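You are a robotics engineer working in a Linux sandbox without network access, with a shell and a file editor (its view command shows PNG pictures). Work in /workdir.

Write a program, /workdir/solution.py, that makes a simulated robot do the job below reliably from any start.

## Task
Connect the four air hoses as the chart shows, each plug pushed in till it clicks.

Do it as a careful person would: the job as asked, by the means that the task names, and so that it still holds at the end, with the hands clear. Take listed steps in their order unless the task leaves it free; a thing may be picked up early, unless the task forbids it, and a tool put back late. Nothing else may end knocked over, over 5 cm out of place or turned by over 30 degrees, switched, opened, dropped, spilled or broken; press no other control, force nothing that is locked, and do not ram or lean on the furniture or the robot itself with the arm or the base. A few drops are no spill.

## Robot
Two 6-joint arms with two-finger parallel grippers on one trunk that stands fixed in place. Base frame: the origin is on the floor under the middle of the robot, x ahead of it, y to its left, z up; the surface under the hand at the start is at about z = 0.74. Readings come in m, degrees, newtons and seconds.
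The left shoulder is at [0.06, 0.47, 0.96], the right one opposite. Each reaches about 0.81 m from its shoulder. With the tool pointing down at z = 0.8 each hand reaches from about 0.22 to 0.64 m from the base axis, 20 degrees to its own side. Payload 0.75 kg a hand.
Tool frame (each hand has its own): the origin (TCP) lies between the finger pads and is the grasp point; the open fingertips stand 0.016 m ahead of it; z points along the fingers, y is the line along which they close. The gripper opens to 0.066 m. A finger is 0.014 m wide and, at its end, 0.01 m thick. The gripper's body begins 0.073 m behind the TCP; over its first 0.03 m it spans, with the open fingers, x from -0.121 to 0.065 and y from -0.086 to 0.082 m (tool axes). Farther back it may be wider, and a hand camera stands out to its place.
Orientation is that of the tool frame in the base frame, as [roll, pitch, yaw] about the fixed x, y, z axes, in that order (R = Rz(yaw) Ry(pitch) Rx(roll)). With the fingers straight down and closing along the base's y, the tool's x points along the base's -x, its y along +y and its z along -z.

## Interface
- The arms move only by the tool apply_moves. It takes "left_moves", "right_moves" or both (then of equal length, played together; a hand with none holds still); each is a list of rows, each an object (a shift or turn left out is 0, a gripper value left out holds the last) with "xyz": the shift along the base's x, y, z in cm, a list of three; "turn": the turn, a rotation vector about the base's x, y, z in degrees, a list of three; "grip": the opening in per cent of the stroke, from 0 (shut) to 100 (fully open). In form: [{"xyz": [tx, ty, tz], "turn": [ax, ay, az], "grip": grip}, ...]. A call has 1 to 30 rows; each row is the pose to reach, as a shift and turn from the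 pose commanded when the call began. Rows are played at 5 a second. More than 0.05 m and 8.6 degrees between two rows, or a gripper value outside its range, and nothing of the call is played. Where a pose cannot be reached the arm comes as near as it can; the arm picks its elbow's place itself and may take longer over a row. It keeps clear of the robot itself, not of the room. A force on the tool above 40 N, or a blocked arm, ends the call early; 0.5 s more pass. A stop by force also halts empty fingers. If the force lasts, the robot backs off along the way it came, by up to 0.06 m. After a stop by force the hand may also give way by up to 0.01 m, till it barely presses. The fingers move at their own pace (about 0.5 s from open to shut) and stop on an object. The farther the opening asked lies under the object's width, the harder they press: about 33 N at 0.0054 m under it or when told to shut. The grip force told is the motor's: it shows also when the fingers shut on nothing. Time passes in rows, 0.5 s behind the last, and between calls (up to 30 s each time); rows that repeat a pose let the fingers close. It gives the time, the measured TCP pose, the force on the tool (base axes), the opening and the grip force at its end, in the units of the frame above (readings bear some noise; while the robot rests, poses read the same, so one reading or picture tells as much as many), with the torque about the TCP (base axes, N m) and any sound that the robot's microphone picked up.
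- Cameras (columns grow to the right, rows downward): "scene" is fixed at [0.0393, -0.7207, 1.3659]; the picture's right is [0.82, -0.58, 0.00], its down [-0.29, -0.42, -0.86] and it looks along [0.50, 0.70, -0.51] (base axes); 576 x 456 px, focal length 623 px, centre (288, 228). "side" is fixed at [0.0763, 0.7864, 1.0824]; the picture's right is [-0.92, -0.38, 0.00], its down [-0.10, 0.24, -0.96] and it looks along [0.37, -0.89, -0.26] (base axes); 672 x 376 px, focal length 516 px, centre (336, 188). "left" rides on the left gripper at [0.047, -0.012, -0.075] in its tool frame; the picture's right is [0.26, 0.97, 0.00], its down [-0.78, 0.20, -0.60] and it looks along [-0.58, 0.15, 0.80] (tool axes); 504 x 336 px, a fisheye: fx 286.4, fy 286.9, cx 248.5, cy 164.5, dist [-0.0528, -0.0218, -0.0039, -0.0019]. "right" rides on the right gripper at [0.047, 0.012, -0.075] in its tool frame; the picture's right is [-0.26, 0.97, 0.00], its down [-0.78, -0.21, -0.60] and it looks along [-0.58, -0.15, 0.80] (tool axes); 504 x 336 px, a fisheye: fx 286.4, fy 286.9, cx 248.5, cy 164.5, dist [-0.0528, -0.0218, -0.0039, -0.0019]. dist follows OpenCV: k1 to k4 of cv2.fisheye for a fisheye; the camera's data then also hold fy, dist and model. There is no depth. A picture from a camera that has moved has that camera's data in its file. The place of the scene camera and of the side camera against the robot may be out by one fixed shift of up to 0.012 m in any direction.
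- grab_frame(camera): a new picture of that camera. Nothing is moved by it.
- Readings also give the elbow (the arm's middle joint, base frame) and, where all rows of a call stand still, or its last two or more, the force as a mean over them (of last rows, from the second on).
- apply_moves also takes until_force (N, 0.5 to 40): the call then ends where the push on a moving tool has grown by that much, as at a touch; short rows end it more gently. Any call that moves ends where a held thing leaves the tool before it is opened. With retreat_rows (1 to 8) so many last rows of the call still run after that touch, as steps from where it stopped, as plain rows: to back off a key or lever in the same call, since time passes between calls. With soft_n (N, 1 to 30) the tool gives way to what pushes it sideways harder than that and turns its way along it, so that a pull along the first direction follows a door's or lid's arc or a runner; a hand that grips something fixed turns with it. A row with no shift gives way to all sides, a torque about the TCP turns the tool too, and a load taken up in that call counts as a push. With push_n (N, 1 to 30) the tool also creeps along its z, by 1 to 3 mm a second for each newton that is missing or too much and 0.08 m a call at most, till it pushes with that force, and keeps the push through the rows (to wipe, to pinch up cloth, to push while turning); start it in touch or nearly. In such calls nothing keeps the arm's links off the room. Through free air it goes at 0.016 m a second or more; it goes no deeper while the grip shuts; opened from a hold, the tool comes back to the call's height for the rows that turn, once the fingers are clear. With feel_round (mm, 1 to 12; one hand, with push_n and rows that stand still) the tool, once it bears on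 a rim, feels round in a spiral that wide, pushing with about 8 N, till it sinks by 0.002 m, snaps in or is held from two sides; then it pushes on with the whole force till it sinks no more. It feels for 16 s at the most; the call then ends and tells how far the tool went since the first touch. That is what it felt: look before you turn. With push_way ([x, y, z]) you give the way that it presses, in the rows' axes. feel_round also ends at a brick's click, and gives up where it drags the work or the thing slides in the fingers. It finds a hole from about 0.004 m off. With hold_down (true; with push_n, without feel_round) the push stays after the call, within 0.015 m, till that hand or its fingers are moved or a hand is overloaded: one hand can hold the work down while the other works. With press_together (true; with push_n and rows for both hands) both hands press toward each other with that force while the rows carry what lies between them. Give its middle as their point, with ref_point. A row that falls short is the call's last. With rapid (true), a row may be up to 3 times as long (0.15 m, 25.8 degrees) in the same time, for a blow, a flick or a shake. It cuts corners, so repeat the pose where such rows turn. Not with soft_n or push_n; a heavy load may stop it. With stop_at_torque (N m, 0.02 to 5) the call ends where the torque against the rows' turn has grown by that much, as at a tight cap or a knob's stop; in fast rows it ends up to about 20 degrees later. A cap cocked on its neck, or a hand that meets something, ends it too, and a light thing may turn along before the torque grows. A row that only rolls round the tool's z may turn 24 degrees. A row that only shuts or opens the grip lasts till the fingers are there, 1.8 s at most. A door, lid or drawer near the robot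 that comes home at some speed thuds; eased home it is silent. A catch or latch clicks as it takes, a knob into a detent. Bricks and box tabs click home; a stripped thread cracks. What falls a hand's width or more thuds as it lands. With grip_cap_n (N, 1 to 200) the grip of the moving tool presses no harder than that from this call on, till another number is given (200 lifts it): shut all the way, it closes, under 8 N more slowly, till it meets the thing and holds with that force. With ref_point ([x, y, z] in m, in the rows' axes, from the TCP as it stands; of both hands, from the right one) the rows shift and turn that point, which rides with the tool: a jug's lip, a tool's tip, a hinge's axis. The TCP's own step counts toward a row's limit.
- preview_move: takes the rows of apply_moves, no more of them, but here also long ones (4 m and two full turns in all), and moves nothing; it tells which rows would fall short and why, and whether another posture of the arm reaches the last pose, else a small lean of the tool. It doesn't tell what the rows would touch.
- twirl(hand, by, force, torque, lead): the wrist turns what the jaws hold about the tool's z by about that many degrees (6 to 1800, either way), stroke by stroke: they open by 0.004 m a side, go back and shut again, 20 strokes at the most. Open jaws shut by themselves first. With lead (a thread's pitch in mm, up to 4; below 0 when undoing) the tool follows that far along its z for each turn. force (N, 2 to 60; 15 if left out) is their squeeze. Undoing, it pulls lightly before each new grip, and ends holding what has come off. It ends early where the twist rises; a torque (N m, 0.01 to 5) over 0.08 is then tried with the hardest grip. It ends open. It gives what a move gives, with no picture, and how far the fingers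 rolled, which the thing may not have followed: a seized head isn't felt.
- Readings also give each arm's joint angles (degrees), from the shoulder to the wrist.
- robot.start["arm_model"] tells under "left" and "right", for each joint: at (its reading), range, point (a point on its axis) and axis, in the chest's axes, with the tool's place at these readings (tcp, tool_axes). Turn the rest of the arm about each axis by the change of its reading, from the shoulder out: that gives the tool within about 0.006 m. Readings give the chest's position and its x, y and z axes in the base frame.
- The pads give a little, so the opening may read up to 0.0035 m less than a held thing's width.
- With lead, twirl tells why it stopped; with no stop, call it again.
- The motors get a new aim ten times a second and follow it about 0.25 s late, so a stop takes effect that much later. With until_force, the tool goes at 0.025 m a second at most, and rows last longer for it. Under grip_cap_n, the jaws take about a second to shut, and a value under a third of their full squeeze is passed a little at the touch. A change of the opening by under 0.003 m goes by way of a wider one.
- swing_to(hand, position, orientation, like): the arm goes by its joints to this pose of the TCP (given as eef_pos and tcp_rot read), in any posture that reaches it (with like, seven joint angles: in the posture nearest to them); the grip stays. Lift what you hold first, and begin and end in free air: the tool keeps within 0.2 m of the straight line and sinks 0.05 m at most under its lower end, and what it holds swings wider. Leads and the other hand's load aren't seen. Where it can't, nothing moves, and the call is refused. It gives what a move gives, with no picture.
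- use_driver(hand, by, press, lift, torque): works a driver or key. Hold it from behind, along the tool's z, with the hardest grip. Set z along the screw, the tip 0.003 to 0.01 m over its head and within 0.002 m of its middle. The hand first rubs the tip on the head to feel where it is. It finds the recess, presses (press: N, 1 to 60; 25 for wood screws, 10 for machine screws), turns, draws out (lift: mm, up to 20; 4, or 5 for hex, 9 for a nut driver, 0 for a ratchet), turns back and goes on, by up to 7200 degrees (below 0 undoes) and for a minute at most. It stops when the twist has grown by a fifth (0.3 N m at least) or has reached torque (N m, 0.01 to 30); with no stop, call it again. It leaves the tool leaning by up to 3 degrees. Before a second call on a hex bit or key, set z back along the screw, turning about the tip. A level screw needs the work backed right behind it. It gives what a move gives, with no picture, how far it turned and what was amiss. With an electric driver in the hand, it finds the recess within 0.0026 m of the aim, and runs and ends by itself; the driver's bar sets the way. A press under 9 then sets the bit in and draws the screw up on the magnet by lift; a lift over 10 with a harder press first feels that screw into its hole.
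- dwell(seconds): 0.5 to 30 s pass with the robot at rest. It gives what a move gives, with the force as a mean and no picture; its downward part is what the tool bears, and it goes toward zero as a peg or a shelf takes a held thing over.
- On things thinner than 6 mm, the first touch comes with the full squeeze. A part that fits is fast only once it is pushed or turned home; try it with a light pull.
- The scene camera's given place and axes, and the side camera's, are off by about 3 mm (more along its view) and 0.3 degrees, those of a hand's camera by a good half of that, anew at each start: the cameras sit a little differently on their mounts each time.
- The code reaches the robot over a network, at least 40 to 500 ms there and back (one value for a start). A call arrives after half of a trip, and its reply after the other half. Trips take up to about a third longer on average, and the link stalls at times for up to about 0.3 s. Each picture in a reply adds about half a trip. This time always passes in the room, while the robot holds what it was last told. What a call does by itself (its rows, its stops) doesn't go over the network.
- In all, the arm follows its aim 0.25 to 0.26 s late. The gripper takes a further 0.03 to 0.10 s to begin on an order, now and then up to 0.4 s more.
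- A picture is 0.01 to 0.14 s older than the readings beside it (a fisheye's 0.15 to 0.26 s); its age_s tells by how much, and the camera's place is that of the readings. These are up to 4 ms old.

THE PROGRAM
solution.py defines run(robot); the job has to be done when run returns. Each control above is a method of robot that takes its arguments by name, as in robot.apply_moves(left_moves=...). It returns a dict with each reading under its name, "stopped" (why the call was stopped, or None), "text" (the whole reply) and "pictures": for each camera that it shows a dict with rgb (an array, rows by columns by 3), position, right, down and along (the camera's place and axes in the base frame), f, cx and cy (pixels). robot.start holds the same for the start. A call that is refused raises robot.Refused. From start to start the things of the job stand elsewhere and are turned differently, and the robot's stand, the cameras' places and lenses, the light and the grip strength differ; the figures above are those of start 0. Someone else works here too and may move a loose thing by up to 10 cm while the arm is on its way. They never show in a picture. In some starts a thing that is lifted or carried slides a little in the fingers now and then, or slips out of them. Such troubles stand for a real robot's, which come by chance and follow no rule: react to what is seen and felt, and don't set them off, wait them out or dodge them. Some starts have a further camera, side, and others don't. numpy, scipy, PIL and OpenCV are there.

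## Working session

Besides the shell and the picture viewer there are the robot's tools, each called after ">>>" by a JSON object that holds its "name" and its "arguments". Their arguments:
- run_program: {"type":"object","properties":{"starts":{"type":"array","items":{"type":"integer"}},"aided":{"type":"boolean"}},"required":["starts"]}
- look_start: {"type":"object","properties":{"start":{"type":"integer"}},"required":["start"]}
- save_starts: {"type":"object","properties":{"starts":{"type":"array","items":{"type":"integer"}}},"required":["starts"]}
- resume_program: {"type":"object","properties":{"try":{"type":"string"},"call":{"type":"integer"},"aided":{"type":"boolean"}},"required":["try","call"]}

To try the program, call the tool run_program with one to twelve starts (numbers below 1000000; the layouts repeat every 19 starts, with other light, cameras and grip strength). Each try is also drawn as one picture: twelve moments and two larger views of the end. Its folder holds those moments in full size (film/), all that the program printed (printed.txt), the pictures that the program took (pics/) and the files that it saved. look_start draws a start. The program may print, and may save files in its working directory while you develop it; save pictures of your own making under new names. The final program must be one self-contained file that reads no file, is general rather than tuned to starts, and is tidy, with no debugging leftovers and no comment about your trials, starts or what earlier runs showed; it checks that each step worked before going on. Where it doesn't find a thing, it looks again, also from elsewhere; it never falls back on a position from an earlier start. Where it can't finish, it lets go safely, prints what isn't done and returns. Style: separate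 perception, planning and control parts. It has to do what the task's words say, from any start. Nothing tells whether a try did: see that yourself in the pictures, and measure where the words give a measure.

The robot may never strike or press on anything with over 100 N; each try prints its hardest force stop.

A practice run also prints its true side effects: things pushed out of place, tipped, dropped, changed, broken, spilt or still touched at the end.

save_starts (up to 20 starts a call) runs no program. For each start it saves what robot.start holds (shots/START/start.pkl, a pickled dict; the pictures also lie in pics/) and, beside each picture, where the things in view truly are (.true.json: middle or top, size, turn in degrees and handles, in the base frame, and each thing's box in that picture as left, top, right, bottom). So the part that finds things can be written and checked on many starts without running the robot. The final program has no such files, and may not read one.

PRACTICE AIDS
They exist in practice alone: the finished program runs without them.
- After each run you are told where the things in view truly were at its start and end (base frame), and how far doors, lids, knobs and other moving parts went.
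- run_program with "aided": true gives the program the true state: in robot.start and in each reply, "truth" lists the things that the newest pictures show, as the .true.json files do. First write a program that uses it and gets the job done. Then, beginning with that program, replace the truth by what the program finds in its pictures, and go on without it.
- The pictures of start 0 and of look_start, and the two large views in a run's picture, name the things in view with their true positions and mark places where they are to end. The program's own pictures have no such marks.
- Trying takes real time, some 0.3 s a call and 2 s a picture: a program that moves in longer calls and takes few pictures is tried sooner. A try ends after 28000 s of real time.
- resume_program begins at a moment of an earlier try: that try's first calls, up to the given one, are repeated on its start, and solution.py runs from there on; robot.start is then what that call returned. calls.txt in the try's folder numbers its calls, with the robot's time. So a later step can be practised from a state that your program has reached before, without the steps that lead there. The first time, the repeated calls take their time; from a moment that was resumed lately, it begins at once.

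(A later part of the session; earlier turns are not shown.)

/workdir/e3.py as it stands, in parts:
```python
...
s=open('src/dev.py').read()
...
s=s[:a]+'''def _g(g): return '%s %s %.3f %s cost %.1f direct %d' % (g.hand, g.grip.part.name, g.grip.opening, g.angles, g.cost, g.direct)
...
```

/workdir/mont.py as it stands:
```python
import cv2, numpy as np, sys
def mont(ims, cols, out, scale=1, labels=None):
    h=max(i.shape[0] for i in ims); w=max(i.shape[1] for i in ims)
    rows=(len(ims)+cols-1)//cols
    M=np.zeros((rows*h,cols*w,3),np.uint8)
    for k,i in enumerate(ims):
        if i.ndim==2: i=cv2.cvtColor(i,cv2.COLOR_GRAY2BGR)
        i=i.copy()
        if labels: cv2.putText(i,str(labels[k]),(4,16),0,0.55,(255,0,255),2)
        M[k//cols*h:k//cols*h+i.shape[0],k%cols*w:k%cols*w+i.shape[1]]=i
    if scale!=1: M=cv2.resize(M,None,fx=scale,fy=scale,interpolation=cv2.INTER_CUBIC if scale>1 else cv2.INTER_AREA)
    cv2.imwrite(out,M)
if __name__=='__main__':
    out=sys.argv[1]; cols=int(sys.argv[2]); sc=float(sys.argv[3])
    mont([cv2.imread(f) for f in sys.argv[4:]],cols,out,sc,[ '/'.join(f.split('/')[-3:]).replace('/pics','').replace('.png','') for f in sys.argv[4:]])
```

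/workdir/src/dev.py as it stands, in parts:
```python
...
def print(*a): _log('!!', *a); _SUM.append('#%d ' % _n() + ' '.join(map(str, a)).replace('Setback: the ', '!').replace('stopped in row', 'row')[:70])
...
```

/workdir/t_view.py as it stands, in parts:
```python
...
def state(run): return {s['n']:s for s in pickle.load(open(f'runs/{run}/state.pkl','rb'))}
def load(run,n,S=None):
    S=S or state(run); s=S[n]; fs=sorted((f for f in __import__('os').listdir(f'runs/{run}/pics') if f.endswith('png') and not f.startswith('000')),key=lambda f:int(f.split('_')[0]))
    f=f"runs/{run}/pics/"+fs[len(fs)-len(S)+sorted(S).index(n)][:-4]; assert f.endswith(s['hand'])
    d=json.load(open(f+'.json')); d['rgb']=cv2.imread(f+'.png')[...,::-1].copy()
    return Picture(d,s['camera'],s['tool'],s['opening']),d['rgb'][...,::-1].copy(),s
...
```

```bash
cd /workdir && cat src/p2_plugs.py; cat src/dev.py; cat seg.sh; cat t_view.py
```

```text
# --- plugs ----------------------------------------------------------------------------

@dataclass(eq=False)
class Plug:
    """A loose plug. lead is the evidence that its pose's x points at the nipple."""
    colour: str
    pose: np.ndarray
    lead: float
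    seen_from: float
    port: int = None


def near_metal(picture, pose):
    """Corners round the nipple or ferrule, whichever is on the camera's side of the barrel."""
    end = np.sign(carry(inverse(pose), picture.camera[:3, 3])[0])
    return carry(pose, prism(0.0048, end * BARREL_HALF, end * 0.03))


def barrel_outline(picture, colour, visible):
    """The outline of a barrel, for fit_outline; visible(points, pixels) tells what may be used."""
    def outline(pose):
        corners = picture.project(carry(pose, BARREL))
        hull = cv2.convexHull(corners.astype(np.float32), returnPoints=False).ravel()
        points, normals = [], []
        for first, second in zip(hull, np.roll(hull, -1)):
            edge = corners[second] - corners[first]
            count = int(np.linalg.norm(edge) / 2.2 + 0.3)
            normal = unit(edge[::-1] * (1, -1))
            normal *= np.sign(normal @ (corners[first] - corners.mean(axis=0)))
            for share in (np.arange(count) + 0.75) / (count + 0.5):
                points.append(BARREL[first] + share * (BARREL[second] - BARREL[first]))
                normals.append(normal)
        points, normals = np.reshape(points, (-1, 3)), np.reshape(normals, (-1, 2))
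        pixels = picture.project(carry(pose, points))
        metal = picture.silhouette(near_metal(picture, pose))
        keep = visible(carry(pose, points), pixels + 1.5 * normals) & (sample(metal * 1.0, pixels) < 0.5)
        return points[keep], normals[keep], np.full(keep.sum(), colour)
    return outline


def match_barrel(picture, evidence, poses, leeway):
    """Of barrels that share a middle, the one that best covers the evidence, shifted by up to
    leeway pixels: its pose, the pixel of its middle and the share that it covers."""
    middle = picture.project(poses[0][:3, 3])
    outlines = [picture.project(carry(pose, BARREL)) - middle for pose in poses]
    rim = max(2, round(picture.size_at(poses[0][:3, 3], 0.003)))
    half = int(np.abs(outlines).max()) + rim + 1
    size = 2 * (half + leeway) + 1
    shift = np.float32([[1, 0, half + leeway - middle[0]], [0, 1, half + leeway - middle[1]]])
    patch = cv2.warpAffine(evidence, shift, (size, size))
    best = (None, None, -np.inf)
    for pose, outline in zip(poses, outlines):
        inside = fill_hull(np.zeros((2 * half + 1,) * 2, np.uint8), outline + half) > 0
        metal = fill_hull(np.zeros((2 * half + 1,) * 2, np.uint8),
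                          picture.project(near_metal(picture, pose)) - middle + half) > 0
        template = ((1.5 * inside - 0.5 * grown(inside, rim)) * ~(metal & inside)).astype(np.float32)
        scores = cv2.matchTemplate(patch, template, cv2.TM_CCORR)
        _, score, _, place = cv2.minMaxLoc(scores)
        if score > best[2]:
            best, area = (pose, middle + np.array(place) - leeway, score), (template > 0).sum()
    return best[0], best[1], best[2] / area


def colour_evidence(picture, colour):
    """1 where the colour shows, -1 where it doesn't, 0 where that can't be told."""
    unsure = picture.hidden | picture.other_colours(colour)
    return np.where(unsure, 0, np.where(picture.masks[colour], 1, -1)).astype(np.float32)


def hose_lead(picture, colour, pose):
    """From -1 to 1: how much more hose shows behind the barrel than ahead of it."""
    barrel = picture.silhouette(carry(pose, BARREL))
    level = np.percentile(picture.layers[colour][barrel], 60)
    covered = grown(barrel, 2) * 1.0
    along, across = np.meshgrid(np.linspace(0.025, 0.042, 8), np.linspace(-1, 1, 9), indexing="ij")
    shares = []
    for end in (-1, 1):
        stub = np.dstack([end * along, across * (0.002 + 0.3 * (along - 0.025)), -0.15 * (along - 0.025)])
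        pixels = picture.project(carry(pose, stub))
        seen = (picture.shows(pixels, 1) & (sample(covered, pixels) == 0)).all(axis=1)
        strength = np.clip((sample(picture.layers[colour], pixels).max(axis=1) / level - 0.12) / 0.25, 0, 1)
        shares.append(np.where(seen, strength, 0.5).mean())
    return shares[0] - shares[1]


FLAT_SPREAD = np.diag(np.r_[0.006, 0.006, 0.0012, 1e-4, np.radians([3, 15])] ** 2)
PROPPED_SPREAD = np.diag(np.r_[0.008, 0.008, 0.008, np.radians([8, 12, 15])] ** 2)


def fit_lying_plug(picture, colour, rough, radius, needed):
    """A plug's pose near a rough one, flat on the table or else propped up on something;
    None unless the needed share of its outline is found."""
    outline = barrel_outline(picture, colour, lambda points, at: picture.shows(at, 2))
    reaches = (max(3, round(radius / 4)), 3, 2, 2)
    fit = fit_outline(picture, outline, rough, FLAT_SPREAD, reaches)
    if radius > 10 and not (fit and fit.support > 0.7):
        propped = fit_outline(picture, outline, rough, PROPPED_SPREAD, reaches[:1] + reaches)
        if (propped and -0.002 < propped.pose[2, 3] - rough[2, 3] < 0.02
                and propped.support > 0.1 + (fit.support if fit else 0)):
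            fit = propped
    return fit.pose if fit and fit.support > needed and fit.edges > 3.3 * needed * radius else None


def find_lying_plugs(picture, colour, allowed, known):
    """The plugs of one colour on the table: where the allowed pixels show a thick patch of it,
    and at the known places, where a glint or a neighbour may hide part of a barrel."""
    level = TABLE_Z + BARREL_RADIUS
    evidence = colour_evidence(picture, colour)
    solid = picture.masks[colour] | (bridged(picture.masks[colour], 9) & picture.other_colours(colour))
    thickness = cv2.distanceTransform((solid & allowed).astype(np.uint8), cv2.DIST_L2, 5)
    pixels = np.argwhere(thickness > 2.1)[:, ::-1]
    places = picture.on_level(pixels, level)
    fullness = thickness[pixels[:, 1], pixels[:, 0]] / picture.size_at(places, BARREL_RADIUS)
    plugs = []

    def examine(place, needed):
        radius = picture.size_at(place, BARREL_RADIUS)
        poses = [lying_pose(*place[:2], yaw) for yaw in np.radians(np.arange(0, 180, 10))]
        pose, middle, covered = match_barrel(picture, evidence, poses, int(1.5 * radius))
        pose = frame(pose[:3, :3], picture.on_level(middle, level))
        used = grown(picture.silhouette(carry(pose, BARREL)), 2)
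        fullness[used[pixels[:, 1], pixels[:, 0]]] = 0
        pose = fit_lying_plug(picture, colour, pose, radius, needed) if covered > 0.5 else None
        if pose is not None and all(distance(pose, plug.pose) > 0.013 for plug in plugs):
            evidence[used] = 0
            lead = hose_lead(picture, colour, pose)
            plugs.append(Plug(colour, pose if lead >= 0 else reversed_pose(pose), abs(lead),
                              picture.range_to(pose[:3, 3])))

    for _ in range(8):
        if not len(pixels) or fullness.max() < 0.47:
            break
        peak = np.minimum(fullness, 1.1).argmax()
        fullness[peak] = 0
        examine(places[peak], 0.6)
    for pose in known:
        if (picture.range_to(pose[:3, 3]) < 0.22 and picture.shows(picture.project(pose[:3, 3]))
                and all(distance(pose, plug.pose) > 0.013 for plug in plugs)):
            examine(pose[:3, 3], 0.4)
    return plugs


HELD_SPREAD = np.diag(np.r_[0.003, 0.0015, 0.003, np.radians([4, 8, 1.5])] ** 2)
BLUR_GROWTH = 1.013  # A barrel's outline shows this much too large, and so too near.


def fit_rolled_barrel(picture, colour, guesses, spread, visible):
    """The best fit of a near barrel whose turn about its axis is unsure, or None.
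    A later guess has to fit clearly better than an earlier one."""
    level = np.median(picture.layers[colour][picture.silhouette(carry(guesses[-1], BARREL))])
    outline = barrel_outline(picture, colour, visible)
    best, needed = None, 0.5
    for guess, roll in itertools.product(guesses, np.radians([0, 15, -15])):
        fit = fit_outline(picture, outline, guess @ frame(turn(X, roll)), spread, (7, 5, 3, 2, 2),
                          faintest=0.1 * level)
        if fit and fit.support > needed:
            best, needed = fit, fit.support + 0.04
    return best


def find_held_plug(picture, colour, expected, opening):
    """The plug's pose in the tool's frame and whether it lies well between the pads; or None."""
    eye = carry(inverse(picture.tool), picture.camera[:3, 3])

    def visible(points, pixels):
        sight = carry(inverse(picture.tool), points) - eye
        share = (np.sign(eye[1]) * (opening / 2 - 0.001) - eye[1]) / (sight[:, 1] + 1e-9)
        x, _, z = (eye + share[:, None] * sight).T
        behind_finger = (share > 0) & (z < 0.0175) & (np.abs(x) < 0.0075 + 0.3 * (0.016 - z))
        return ~behind_finger & np.all((pixels > 2) & (pixels < np.array(picture.shape[::-1]) - 3), axis=1)

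    poses = [picture.tool @ frame(turn(Y, pitch) @ expected[:3, :3], expected[:3, 3])
             for pitch in np.radians(np.arange(-40, 41, 8))]
    pose, middle, covered = match_barrel(picture, colour_evidence(picture, colour), poses, 35)
    if covered < 0.4:
        return None
    pose = frame(pose[:3, :3], picture.camera[:3, 3] + picture.rays(middle) * picture.range_to(pose[:3, 3]))
    fit = fit_rolled_barrel(picture, colour, [picture.tool @ expected, pose], HELD_SPREAD, visible)
    held = inverse(picture.tool) @ (fit.pose if fit else pose)
    axis, place = held[:3, 0], eye + BLUR_GROWTH * (held[:3, 3] - eye)
    firm = (fit is not None and opening < 0.0174 and abs(axis[1]) < 0.1
            and abs(place[0]) < 0.012 and place[2] < 0.017)
    return held_pose(axis, place), firm


OVER_NIPPLE = np.array(list(itertools.product((0.02, 0.034), (-0.008, 0.008), (0.002, 0.014))))


def is_snared(picture, colour, pose):
    """Whether a hose runs between the fingers, over the held plug. Another one shows on the barrel,
    its own one only beyond it."""
    barrel = picture.silhouette(carry(pose, BARREL))
    beyond = picture.silhouette(carry(pose, OVER_NIPPLE)) & ~grown(barrel, 3)
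    others = np.any([picture.masks[other] for other in COLOURS if other != colour], axis=0)
    square = picture.size_at(pose[:3, 3], 2 * HOSE_RADIUS) ** 2
    return max((others & barrel).sum(), (picture.masks[colour] & beyond).sum()) > square


SEATED_SPREAD = np.diag(np.r_[0.003, 0.0005, 0.0005, np.radians([6, 1.5, 1.5])] ** 2)


def shows_port(picture, fixture, port):
    """Whether a plug in this port would show near, whole and from the side."""
    pose = port_pose(fixture, port)
    sight = carry(inverse(pose), picture.camera[:3, 3])
    return (np.linalg.norm(sight) < 0.24 and abs(unit(sight)[0]) < 0.85
            and picture.shows(picture.project(carry(pose, BARREL))).mean() > 0.8)


def find_seated_plug(picture, colour, fixture, port):
    """How deep the tip of a plug of this colour is in the port, or None if there is none."""
    def coverage(depth):
        inside = picture.silhouette(carry(port_pose(fixture, port, depth), BARREL)) & ~picture.hidden
        return picture.masks[colour][inside].mean() if inside.any() else 0

    depth = max(np.arange(NIPPLE_LENGTH, 0, -0.002), key=coverage)
    if coverage(depth) < 0.5:
        return None
    fit = fit_rolled_barrel(picture, colour, [port_pose(fixture, port, depth)], SEATED_SPREAD,
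                            lambda points, pixels: picture.shows(pixels, 2))
    return carry(inverse(fixture) @ fit.pose, PLUG_TIP * X)[0] if fit else depth


class Bench:
    """What is known of the table: the loose plugs, the plugs that are home and where hoses lie."""

    CELL = 0.002
    CORNER = np.array([0.16, -0.6])

    def __init__(self):
        self.loose = []
        self.home = {}
        self.fresh = set()
        cells = np.dstack(np.mgrid[:250, :600])
        self.grid = np.dstack([self.CORNER + self.CELL * cells, np.full(cells.shape[:2], TABLE_Z + 0.003)])
        self.hoses = {colour: np.zeros(cells.shape[:2], bool) for colour in COLOURS}
        self.surveyed = np.zeros(cells.shape[:2], bool)

    def disturb(self):
        """Things may have moved: nothing counts as freshly seen any more."""
        self.fresh.clear()
        self.surveyed[:] = False

    def seat(self, port, colour):
        self.loose = [plug for plug in self.loose if plug.port != port]
        self.home[port] = colour

    def wanted(self, colour):
        return 2 - list(self.home.values()).count(colour)

    def accounted_for(self):
        """Whether every plug that isn't home has been seen since the last thing was moved."""
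        return all(sum(plug.colour == colour and plug in self.fresh for plug in self.loose)
                   >= self.wanted(colour) for colour in COLOURS)

    def worth_of_pictures(self, fixture):
        """A function that tells how much a picture would add about the loose plugs."""
        stale = [plug.pose[:3, 3] for plug in self.loose if plug not in self.fresh]
        missing = sum(map(self.wanted, COLOURS)) - len(self.loose)
        cells = self.grid[::8, ::8][~self.surveyed[::8, ::8]]
        cells = cells[(np.abs(cells[:, 0] - fixture[0, 3] + 0.15) < 0.15) & (np.abs(cells[:, 1]) < 0.45)]
        points = np.vstack([*stale, cells])
        weights = np.r_[np.ones(len(stale)), np.full(len(cells), (0.1 + missing) / 400)]
        return lambda picture: weights @ (picture.shows(picture.project(points), 14)
                                          & (picture.range_to(points) < 0.46))

    @staticmethod
    def _background(picture, fixture):
        """The pixels where the fixture or what lies beyond it shows."""
        pixels = np.dstack(np.mgrid[:picture.shape[0]:4, :picture.shape[1]:4][::-1])
        places = picture.on_level(pixels, TABLE_Z)
        beyond = (carry(inverse(fixture), places)[..., 0] > 0.05) | (picture.range_to(places) > 0.6)
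        beyond = cv2.resize(beyond.astype(np.uint8), picture.shape[::-1], interpolation=cv2.INTER_NEAREST)
        return fixture_silhouette(picture, fixture) | (beyond > 0)

    def update(self, picture, fixture):
        """Take in what a picture shows of the table; returns the plugs in it."""
        for port in self.home:
            picture.hidden |= picture.silhouette(carry(port_pose(fixture, port), 1.15 * BARREL))
        covered = picture.hidden | self._background(picture, fixture)
        found = [plug for colour in COLOURS if self.wanted(colour) for plug in find_lying_plugs(
            picture, colour, ~covered, [plug.pose for plug in self.loose if plug.colour == colour])]
        for plug in found + self.loose:
            picture.traces[plug.colour] &= ~grown(picture.silhouette(carry(plug.pose, 1.15 * BARREL)), 3)
        self._update_hoses(picture, covered)
        found = self._merge(found)
        self.fresh.update(found)
        self.loose = [plug for plug in self.loose if plug in found or not self._gone(picture, plug)]
        for colour in COLOURS:
            plugs = sorted((plug for plug in self.loose if plug.colour == colour),
                           key=lambda plug: (plug not in self.fresh, plug.seen_from))
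            self.loose = [plug for plug in self.loose if plug not in plugs[self.wanted(colour):]]
        return [plug for plug in found if plug in self.loose]

    def _merge(self, sightings):
        """The known plugs that the sightings belong to; the rest become known."""
        gaps = np.array([[min(0.03, distance(seen.pose, plug.pose) + (seen.colour != plug.colour))
                          for plug in self.loose] for seen in sightings]).reshape(len(sightings), len(self.loose))
        known = {row: self.loose[column] for row, column in zip(*linear_sum_assignment(gaps))
                 if gaps[row, column] < 0.03}
        for row, plug in known.items():
            seen = sightings[row]
            alike = plug.pose[:3, 0] @ seen.pose[:3, 0]
            lead = seen.lead + (np.sign(alike) * min(plug.lead, 1.5) if abs(alike) > 0.7 else 0)
            if not (plug in self.fresh and plug.seen_from < 0.7 * seen.seen_from and alike * lead > 0
                    and distance(plug.pose, seen.pose) < 0.01):
                plug.pose = seen.pose if lead >= 0 else reversed_pose(seen.pose)
                plug.seen_from = seen.seen_from
            plug.lead = abs(lead)
        self.loose += [seen for row, seen in enumerate(sightings) if row not in known]
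        return [known.get(row, seen) for row, seen in enumerate(sightings)]

    @staticmethod
    def _gone(picture, plug):
        """Whether the picture shows the plug's place, and too little of its colour there."""
        corners = carry(plug.pose, BARREL)
        if picture.range_to(plug.pose[:3, 3]) > 0.5 or not picture.shows(picture.project(corners)).all():
            return False
        return picture.masks[plug.colour][picture.silhouette(corners)].mean() < 0.3

    def _update_hoses(self, picture, covered):
        pixels = picture.project(self.grid)
        steep = picture.range_to(self.grid) < min(0.5, 2.4 * (picture.camera[2, 3] - TABLE_Z))
        seen = steep & picture.shows(pixels) & (picture.flattened(covered, self.grid) == 0)
        self.surveyed |= seen
        for colour in COLOURS:
            self.hoses[colour][seen] = picture.flattened(picture.traces[colour], self.grid)[seen] > 0.5

    def clutter(self, points, colours=COLOURS):
        """The share of these places on the table where a hose of these colours lies."""
        cells = np.round((points[:, :2] - self.CORNER) / self.CELL).astype(int)
        rows, columns = np.clip(cells, 0, np.array(self.grid.shape[:2]) - 1).T
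        return np.mean(np.any([self.hoses[colour][rows, columns] for colour in colours], axis=0))

    def hose_pieces(self, colour):
        """The poses of the straight pieces of a hose; x runs along it, one way or the other."""
        points, pieces = self.grid[self.hoses[colour]][:, :2], []
        for seed in points[::4]:
            near = points[np.linalg.norm(points - seed, axis=1) < 0.015]
            if len(near) < 15 or any(np.linalg.norm(seed - piece[:2, 3]) < 0.01 for piece in pieces):
                continue
            (across, along), axes = np.linalg.eigh(np.cov(near.T))
            if along > max(0.007 ** 2, 4 * across):
                pieces.append(lying_pose(*near.mean(axis=0), np.arctan2(*axes[::-1, 1]), HOSE_RADIUS))
        return pieces

    def hose_behind(self, plug):
        """The pieces of hose that lead up to a plug in a plain curve, with x toward it."""
        pieces = []
        for piece in self.hose_pieces(plug.colour):
            chord = carry(plug.pose, PLUG_TAIL * X) - piece[:3, 3]
            piece = piece if piece[:3, 0] @ chord > 0 else reversed_pose(piece)
            bend = angle_about(Z, plug.pose[:3, 0], chord)
            if (0.03 < np.linalg.norm(chord) < 0.1 and abs(bend) < 0.8
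                    and abs(angle_about(Z, plug.pose[:3, 0], piece[:3, 0]) - 1.5 * bend) < 0.45):
                pieces.append(piece)
        return pieces




# ---- development wrapper (not part of the final program) ----
import pickle, time, traceback, builtins
np.set_printoptions(precision=2, suppress=True, linewidth=200)
_CAP = 1200
LOG = []; _OUT = []; _SUM = []; _STATE = []
def _n(): return len(LOG) - 1
def _log(*a): _OUT.append(' '.join(map(str, a)))
def print(*a): _log('!!', *a); _SUM.append('#%d ' % _n() + ' '.join(map(str, a)).replace('Setback: the ', '!').replace('stopped in row', 'row')[:70])
class _Rec:
    def __init__(s, r): s._r = r; s.start = r.start; s.Refused = r.Refused; LOG.append(('start', {}, r.start))
    def __getattr__(s, k):
        f = getattr(s._r, k)
        def g(**a):
            if LOG[-1][2].get('time_s', 0) > _CAP and k == 'apply_moves': raise SystemError('time cap')
            try: r = f(**a)
            except s.Refused as e: _log('REFUSED', k, e); raise
            LOG.append((k, a, r))
            for l in r['text'].splitlines():
                if l.startswith('heard'): _log('      #%d' % _n(), l)
            return r
        return g
def _pose(T):
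    return '(%.4f %.4f %.4f) yaw %.1f pitch %.1f' % (*T[:3, 3], np.degrees(heading(T)), np.degrees(np.arcsin(T[2, 0])))
def _wrap(cls, name, after=None, before=None):
    f = getattr(cls, name); static = isinstance(cls.__dict__[name], staticmethod)
    def g(*a, **k):
        if before: before(*a, **k)
        t = time.process_time(); r = f(*a, **k)
        _CPU[name] = _CPU.get(name, 0) + time.process_time() - t
        if after: after(r, *a, **k)
        return r
    setattr(cls, name, staticmethod(g) if static else g)
_CPU = {}
def _follow(r, s, path, *a, **k):
    g = s.calibration.tool(s.hand, path[-1])
    _log('      #%d %s t=%.0f' % (_n(), s.hand[0], s.link.readings['time_s']), s.tool[:3, 3] * 1000, 'miss', (s.tool - g)[:3, 3] * 1000, 'bias', np.degrees(s.bias), 'F', s.force, 'w', s.opening)
_wrap(Arm, 'follow', _follow)
_wrap(Arm, 'press', lambda r, s, *st: _log('      #%d press %.0f' % (_n(), np.linalg.norm(st[-1][1])), 'miss', (s.tool - st[-1][0])[:3, 3] * 1000, np.degrees(twist_between(st[-1][0], s.tool)[3:]), 'lack', np.degrees(s.aim - s.joints), 'F', s.force, 'w', s.opening))
_wrap(Arm, 'grip', lambda r, s, o: _log('      #%d grip' % _n(), o, s.opening, 'F', s.force, _pose(s.tool)))
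def _loc(r, s, arm, *a, **k):
    c = s.calibration
    _log('    #%d locate' % _n(), arm.hand, None if r is None else twist_between(c.fixture, r) * ([1000] * 3 + [57.3] * 3), _pose(c.fixture), np.degrees(c.offsets(arm.hand)))
_wrap(Eyes, 'locate', _loc)
def _plugs(r): return '; '.join('%s%s %.3f %.3f %.3f %.0f l%.1f' % (p.colour[0], '' if p.port is None else p.port, *p.pose[:3, 3], np.degrees(heading(p.pose)), p.lead) for p in r)
_wrap(Eyes, 'look', lambda r, s, arm, **k: _log('    #%d plugs' % _n(), _plugs(r), ('chart', s.chart.pose[:2, 3], len(s.chart.labels)) if k else ''))
def _pic(r, s, arm): _STATE.append(dict(n=_n(), hand=arm.hand, camera=r.camera, tool=r.tool, opening=arm.opening, fixture=s.calibration.fixture, home=dict(s.bench.home), hold=arm.hold and arm.hold.pose, values=s.calibration.values, loose=[(p.colour, p.pose, p.port) for p in s.bench.loose]))
_wrap(Eyes, 'picture', _pic)
_wrap(Eyes, 'look_at_held', lambda r, s, arm, **k: (k and arm.hold.snared and _SUM.append('SNARED')) or _log('    #%d held' % _n(), arm.hold.pose[:3, 3] * 1000, 'lean %.1f yaw %.1f' % (np.degrees(np.arctan2(arm.hold.pose[2, 0], -arm.hold.pose[0, 0])), np.degrees(arm.hold.pose[1, 0])), 'firm', arm.hold.firm, 'snared', arm.hold.snared, 'w', arm.opening))
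_wrap(Eyes, 'look_at_ports', lambda r, s, arm, c: _log('    #%d PORTS' % _n(), {p: d and round(d * 1000, 1) for p, d in r.items()}))
def _g(g): return '%s %s %.3f %s cost %.1f direct %d' % (g.hand, g.grip.part.name, g.grip.opening, g.angles, g.cost, g.direct)
def _step(r, s, *w):
    _log('STEP #%d' % _n(), r and (r.plug.colour, r.plug.port, _pose(r.plug.pose), _g(r.grasp))); _log('   known', _plugs(s.bench.loose), 'stale', [p.port for p in s.bench.loose if p not in s.bench.fresh])
    if r: _SUM.append('%s%d%s%s' % (r.plug.colour[0], r.plug.port, r.grasp.hand[0].upper(), {SIDES: '', ENDS: '-ends', HOSE: '-hose'}[r.grasp.grip.part]))
_wrap(Planner, 'next_step', _step); _wrap(Planner, 'tug', _step, lambda s, *a: print('TUG', a))
_wrap(Planner, 'best_spot'); _wrap(Planner, 'best_grasp'); _wrap(Job, 'survey'); _wrap(Planner, 'route')
_wrap(Hands, '_regard', lambda r, s, arm, st, b: _log('  REGARD', _g(st.grasp), _pose(st.plug.pose), 'grip', _pose(st.grasp.grip.pose)))
_wrap(Hands, '_lay_down', None, lambda s, arm, spot: (_log('  LAY', _pose(spot), 'doubtful', arm.hold.doubtful), _SUM.append('back' if arm.hold.doubtful else 'lay')))
_wrap(Hands, '_sight', lambda r, s, arm, a: _log('  SIGHT', r and (r.tip(arm.tool) * 1000, round(np.degrees(r.roll)))))
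_wrap(Hands, '_enter', lambda r, s, arm, a, n: (_log('  ENTER', a.entered(arm.tool), a.tip(arm.tool) * 1000, 'nudge', n * 1000), a.entered(arm.tool) or _SUM.append('miss')))
_wrap(Hands, '_latch', lambda r, s, arm, a: (_log('  PUSH', r, a.tip(arm.tool) * 1000), _SUM.append('ok' if a.port in s.clicked else 'NOCLICK')))
_wrap(Hands, 'press_seated', None, lambda s, p: (_log('press_seated', p.port, _pose(p.pose)), _SUM.append('press%d' % p.port)))
_wrap(Job, 'read_chart', lambda r, s: (_log('CHART #%d' % _n(), r, '\n', np.hstack([s.chart._likeness(sp, ports) for sp, ports, _ in s.chart.COLUMNS])), _SUM.append('chart#%d' % _n() + ('' if r == {'yellow': (2, 6), 'green': (3, 7), 'blue': (4, 0), 'red': (5, 1)} else ' WRONG'))))
_wrap(Job, 'inspect', None, lambda s, c: (_log('INSPECT #%d' % _n()), _SUM.append('inspect')))
_wrap(Job, '_take_best')
_PRESS_ALL = False
if _PRESS_ALL:
    _cp = Job.check_ports
    def _check(s, arm, colours, slack):
        if slack < 0.002:
            for p in colours: s.hands.clicked.discard(p) if p % 2 and p not in s.pressed_again else None
            slack = -0.01 if not all(p in s.pressed_again for p in colours) else slack
        return _cp(s, arm, colours, slack)
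    Job.check_ports = _check
_run = run
def run(robot):
    try: _run(_Rec(robot))
    except Exception: print(traceback.format_exc()[-300:]); _log(traceback.format_exc())
    finally:
        _log('cpu', {k: round(v) for k, v in _CPU.items()})
        open('log.txt', 'w').write('\n'.join(_OUT) + '\n'); builtins.print(' '.join(_SUM)[-700:], 't=%.0f' % max(r.get('time_s', 0) for _, _, r in LOG))
        pickle.dump(_STATE, open('state.pkl', 'wb'))
        pickle.dump([(k, a, dict(r, pictures={c: {n: v for n, v in p.items() if n != 'rgb'} for c, p in r['pictures'].items()})) for k, a, r in LOG], open('log.pkl', 'wb'))
#!/bin/bash
# seg.sh RUN from to : log lines between call numbers
awk -v a=$2 -v b=$3 '{ if (match($0,/#[0-9]+/)) n=substr($0,RSTART+1,RLENGTH-1)+0; if (n>=a && n<=b) print }' runs/$1/log.txt | grep -v "${4:- locate }" | sed 's/bias \[[^]]*\] //; s/  */ /g' | cut -c1-${W:-190}
from t_rec import *
import json
from mont import mont
def state(run): return {s['n']:s for s in pickle.load(open(f'runs/{run}/state.pkl','rb'))}
def load(run,n,S=None):
    S=S or state(run); s=S[n]; fs=sorted((f for f in __import__('os').listdir(f'runs/{run}/pics') if f.endswith('png') and not f.startswith('000')),key=lambda f:int(f.split('_')[0]))
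    f=f"runs/{run}/pics/"+fs[len(fs)-len(S)+sorted(S).index(n)][:-4]; assert f.endswith(s['hand'])
    d=json.load(open(f+'.json')); d['rgb']=cv2.imread(f+'.png')[...,::-1].copy()
    return Picture(d,s['camera'],s['tool'],s['opening']),d['rgb'][...,::-1].copy(),s
def draw(im,pic,pose,col=(255,0,255),k=1):
    for P in (BARREL,NIPPLE):
        u=(pic.project(carry(pose,P))+0.5)*k-0.5; cv2.polylines(im,[cv2.convexHull(np.round(u*16).astype(np.int32))],True,col,1,cv2.LINE_AA,4)
if __name__=='__main__':
    ims=[];lab=[]
    for a in sys.argv[1:]:
        run,ns=a.split(':'); S=state(run)
        for n in ns.split(','):
            n=max(k for k in S if k<=int(n)); pic,im,s=load(run,n,S)
            if s['hold'] is None:
                b=Bench(); b.home=s['home']
                for p in b.update(pic,s['fixture']): draw(im,pic,p.pose)
            ims.append(im); lab.append(f'{run}#{n}')
    mont(ims,3 if len(ims)>4 else 2,'v/a.png',1,lab)
```

```bash
cd /workdir && grep -n "STEP\|known\|LAY\|!!" runs/017_start40/log.txt | cut -c1-260
```

```text
56:STEP #36 ('red', 1, '(0.4534 0.1563 0.7479) yaw -67.6 pitch 0.5', 'left barrel 0.031 (28, 7, 0) cost 0.7 direct 1')
57:   known r1 0.453 0.156 0.748 -68 l1.9; r5 0.399 0.132 0.749 -69 l1.9; b0 0.433 -0.025 0.748 -111 l2.0; b4 0.380 -0.004 0.748 -109 l1.8; y2 0.286 -0.217 0.748 96 l0.1; y6 0.341 -0.208 0.748 98 l0.1; g7 0.334 -0.067 0.751 97 l0.6; g3 0.279 -0.073 0.748 97 l0
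97:STEP #61 ('blue', 0, '(0.4332 -0.0254 0.7478) yaw -110.9 pitch -0.7', 'left barrel 0.031 (22, 14, 0) cost 2.2 direct 1')
98:   known r5 0.401 0.133 0.748 -67 l2.1; b0 0.433 -0.025 0.748 -111 l2.5; b4 0.381 -0.005 0.748 -112 l2.5; y2 0.286 -0.216 0.748 99 l1.0; y6 0.343 -0.207 0.748 98 l0.9; g7 0.334 -0.066 0.748 97 l1.6; g3 0.278 -0.072 0.748 97 l1.9 stale []
112:!! Setback: the blue plug can't be put in as it is held.
113:  LAY (0.3181 0.0000 0.7480) yaw -139.2 pitch 0.0 doubtful False
123:STEP #76 ('green', 7, '(0.3348 -0.0672 0.7478) yaw 98.3 pitch 0.1', 'right barrel 0.031 (22, 0, 0) cost 0.3 direct 1')
124:   known b0 0.316 0.002 0.748 -161 l2.5; b4 0.381 -0.006 0.748 -110 l2.5; y2 0.286 -0.217 0.748 99 l1.9; y6 0.343 -0.209 0.748 98 l1.8; g7 0.335 -0.067 0.748 98 l2.5; g3 0.279 -0.074 0.748 97 l2.5; r5 0.412 0.103 0.748 -55 l1.0 stale []
164:STEP #101 ('green', 3, '(0.2878 -0.0825 0.7478) yaw 89.2 pitch 0.5', 'right barrel 0.031 (28, 0, 0) cost 0.0 direct 1')
165:   known b0 0.316 0.003 0.748 -162 l2.5; b4 0.381 -0.006 0.748 -112 l2.5; y2 0.284 -0.218 0.748 77 l2.3; g3 0.288 -0.083 0.748 89 l2.5; r5 0.411 0.103 0.748 -56 l2.0; y6 0.275 -0.264 0.748 -112 l0.1 stale []
213:STEP #131 ('red', 5, '(0.4105 0.1026 0.7479) yaw -56.8 pitch -0.9', 'left barrel 0.031 (22, 0, 0) cost 4.3 direct 0')
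214:   known b0 0.315 -0.000 0.748 -160 l2.5; b4 0.380 -0.008 0.748 -111 l2.4; y2 0.284 -0.230 0.748 153 l0.0; r5 0.411 0.103 0.748 -57 l2.5 stale []
228:  LAY (0.3475 -0.1200 0.7480) yaw -54.6 pitch 0.0 doubtful False
238:STEP #146 ('red', 5, '(0.3509 -0.1193 0.7479) yaw -67.4 pitch -0.2', 'right barrel 0.031 (28, 0, 0) cost 0.0 direct 1')
239:   known b0 0.316 0.003 0.748 -162 l2.5; b4 0.381 -0.005 0.748 -111 l2.5; y2 0.294 -0.223 0.748 76 l0.8; r5 0.351 -0.119 0.748 -67 l2.4; y6 0.279 -0.217 0.748 73 l0.8 stale []
278:STEP #170 ('yellow', 6, '(0.2786 -0.2163 0.7477) yaw 73.0 pitch 0.3', 'right hose 0.020 (28, 0, 0) cost 8.9 direct 0')
279:   known b0 0.317 -0.001 0.748 -163 l2.5; b4 0.380 -0.005 0.748 -110 l2.5; y2 0.294 -0.223 0.748 76 l1.8; y6 0.279 -0.216 0.748 73 l1.8 stale []
289:!! Setback: the yellow plug isn't where it was.
293:STEP #179 ('blue', 4, '(0.3804 -0.0051 0.7476) yaw -110.0 pitch -0.3', 'left barrel 0.031 (35, 0, 0) cost 1.2 direct 1')
294:   known b0 0.317 -0.001 0.748 -163 l2.5; y2 0.294 -0.223 0.748 75 l2.5; y6 0.279 -0.216 0.748 73 l1.0; b4 0.380 -0.005 0.748 -110 l1.0 stale []
333:STEP #203 ('yellow', 6, '(0.2797 -0.2164 0.7479) yaw 73.3 pitch 0.4', 'right hose 0.020 (28, 0, 0) cost 8.6 direct 0')
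334:   known y2 0.295 -0.223 0.748 75 l2.3; y6 0.280 -0.216 0.748 73 l1.8; b0 0.335 -0.038 0.748 130 l0.5 stale []
348:  LAY (0.4024 0.0150 0.7480) yaw 66.9 pitch 0.0 doubtful False
351:!! Setback: the right arm didn't get where it should.
352:  LAY (0.4174 -0.1950 0.7480) yaw 47.5 pitch 0.0 doubtful False
369:STEP #225 ('yellow', 2, '(0.3836 -0.3039 0.7480) yaw -110.5 pitch -0.1', 'right barrel 0.031 (28, 0, 0) cost 0.0 direct 1')
370:   known b0 0.332 -0.035 0.748 136 l2.3; y2 0.384 -0.304 0.748 -110 l2.5 stale []
384:!! Setback: the yellow plug can't be put in as it is held.
385:  LAY (0.3324 -0.3300 0.7480) yaw -119.5 pitch 0.0 doubtful False
416:STEP #252 ('yellow', 2, '(0.3206 -0.0918 0.7477) yaw 88.5 pitch 0.3', 'right barrel 0.031 (35, 0, 0) cost 1.4 direct 1')
417:   known y2 0.321 -0.092 0.748 89 l0.2 stale []
422:!! Setback: the yellow plug isn't where it was.
435:STEP #263 ('green', 7, '(0.3591 -0.2600 0.7477) yaw -160.1 pitch -0.2', 'right barrel 0.031 (22, 0, 0) cost 0.3 direct 1')
436:   known b0 0.312 -0.087 0.748 159 l2.1; g7 0.359 -0.260 0.748 -160 l1.0 stale []
484:STEP #294 ('blue', 0, '(0.3129 -0.0859 0.7479) yaw 159.8 pitch 0.6', "left barrel's ends 0.037 (28, 0, 90) cost 8.0 direct 0")
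485:   known b0 0.313 -0.086 0.748 160 l2.1 stale []
498:  LAY (0.3774 0.2400 0.7480) yaw 44.6 pitch 0.0 doubtful False
516:STEP #314 ('blue', 0, '(0.3759 0.2425 0.7478) yaw 59.1 pitch -1.4', 'left barrel 0.031 (28, 0, 0) cost 1.6 direct 1')
517:   known b0 0.376 0.242 0.748 59 l2.5 stale []
526:!! Setback: the blue plug isn't where it was.
540:STEP #328 ('blue', 0, '(0.3761 0.2420 0.7478) yaw 57.6 pitch -1.3', 'left barrel 0.024 (22, 0, 0) cost 3.1 direct 1')
541:   known b0 0.376 0.242 0.748 58 l2.5 stale []
615:STEP #374 None
616:   known  stale []
688:STEP #421 None
689:   known  stale []
690:!! TUG ('yellow', 2)
691:STEP #421 None
692:   known  stale []
693:!! TUG ('yellow', 6)
694:STEP #421 None
695:   known  stale []
696:!! Not done: a yellow plug isn't in port 3 from the left.
697:!! Not done: a yellow plug isn't in port 7 from the left.
```

```bash
cd /workdir && python -c "
import pickle
S=pickle.load(open('runs/017_start40/state.pkl','rb'))
print([(s['n'],s['hand'][0]) for s in S if 25<s['n']<265])
"; python t_view.py 017_start40:76,101,131,170,176,203; cat runs/017_start40/printed.txt | tail -5; ls runs/017_start40
```

```text
[(26, 'r'), (28, 'r'), (30, 'r'), (32, 'r'), (34, 'r'), (36, 'r'), (39, 'l'), (41, 'l'), (45, 'l'), (48, 'l'), (50, 'l'), (59, 'l'), (61, 'l'), (63, 'l'), (65, 'l'), (69, 'l'), (71, 'l'), (76, 'l'), (79, 'r'), (81, 'r'), (85, 'r'), (88, 'r'), (90, 'r'), (98, 'r'), (101, 'l'), (104, 'r'), (106, 'r'), (110, 'r'), (113, 'r'), (115, 'r'), (123, 'r'), (126, 'l'), (127, 'r'), (129, 'l'), (131, 'l'), (133, 'l'), (135, 'l'), (139, 'l'), (141, 'l'), (146, 'l'), (149, 'r'), (151, 'r'), (155, 'r'), (158, 'r'), (160, 'r'), (168, 'r'), (170, 'r'), (172, 'r'), (174, 'r'), (177, 'r'), (179, 'r'), (182, 'l'), (184, 'l'), (188, 'l'), (191, 'l'), (193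, 'l'), (201, 'l'), (203, 'l'), (206, 'r'), (208, 'r'), (220, 'r'), (222, 'r'), (223, 'l'), (225, 'r'), (227, 'r'), (229, 'r'), (233, 'r'), (235, 'r'), (240, 'r'), (242, 'r'), (244, 'r'), (246, 'r'), (247, 'l'), (249, 'r'), (252, 'l'), (255, 'r'), (257, 'r'), (258, 'l'), (260, 'r'), (263, 'l')]
chart#36 r1L ok b0L #69 !blue plug can't be put in as it is held. lay g7R ok g3R ok r5L lay r5R ok y6R-hose #177 !yellow plug isn't where it was. b4L ok y6R-hose lay #213 !right arm didn't get where it should. lay y2R SNARED #233 !yellow plug can't be put in as it is held. lay inspect y2R #255 !yellow plug isn't where it was. g7R ok b0L-ends lay b0L #319 !blue plug isn't where it was. b0L miss miss ok inspect #421 TUG ('yellow', 2) #421 TUG ('yellow', 6) #421 Not done: a yellow plug isn't in port 3 from the left. #421 Not done: a yellow plug isn't in port 7 from the left. t=900
calls.txt
film
film.png
log.pkl
log.txt
pics
printed.txt
solution.py
state.pkl
```

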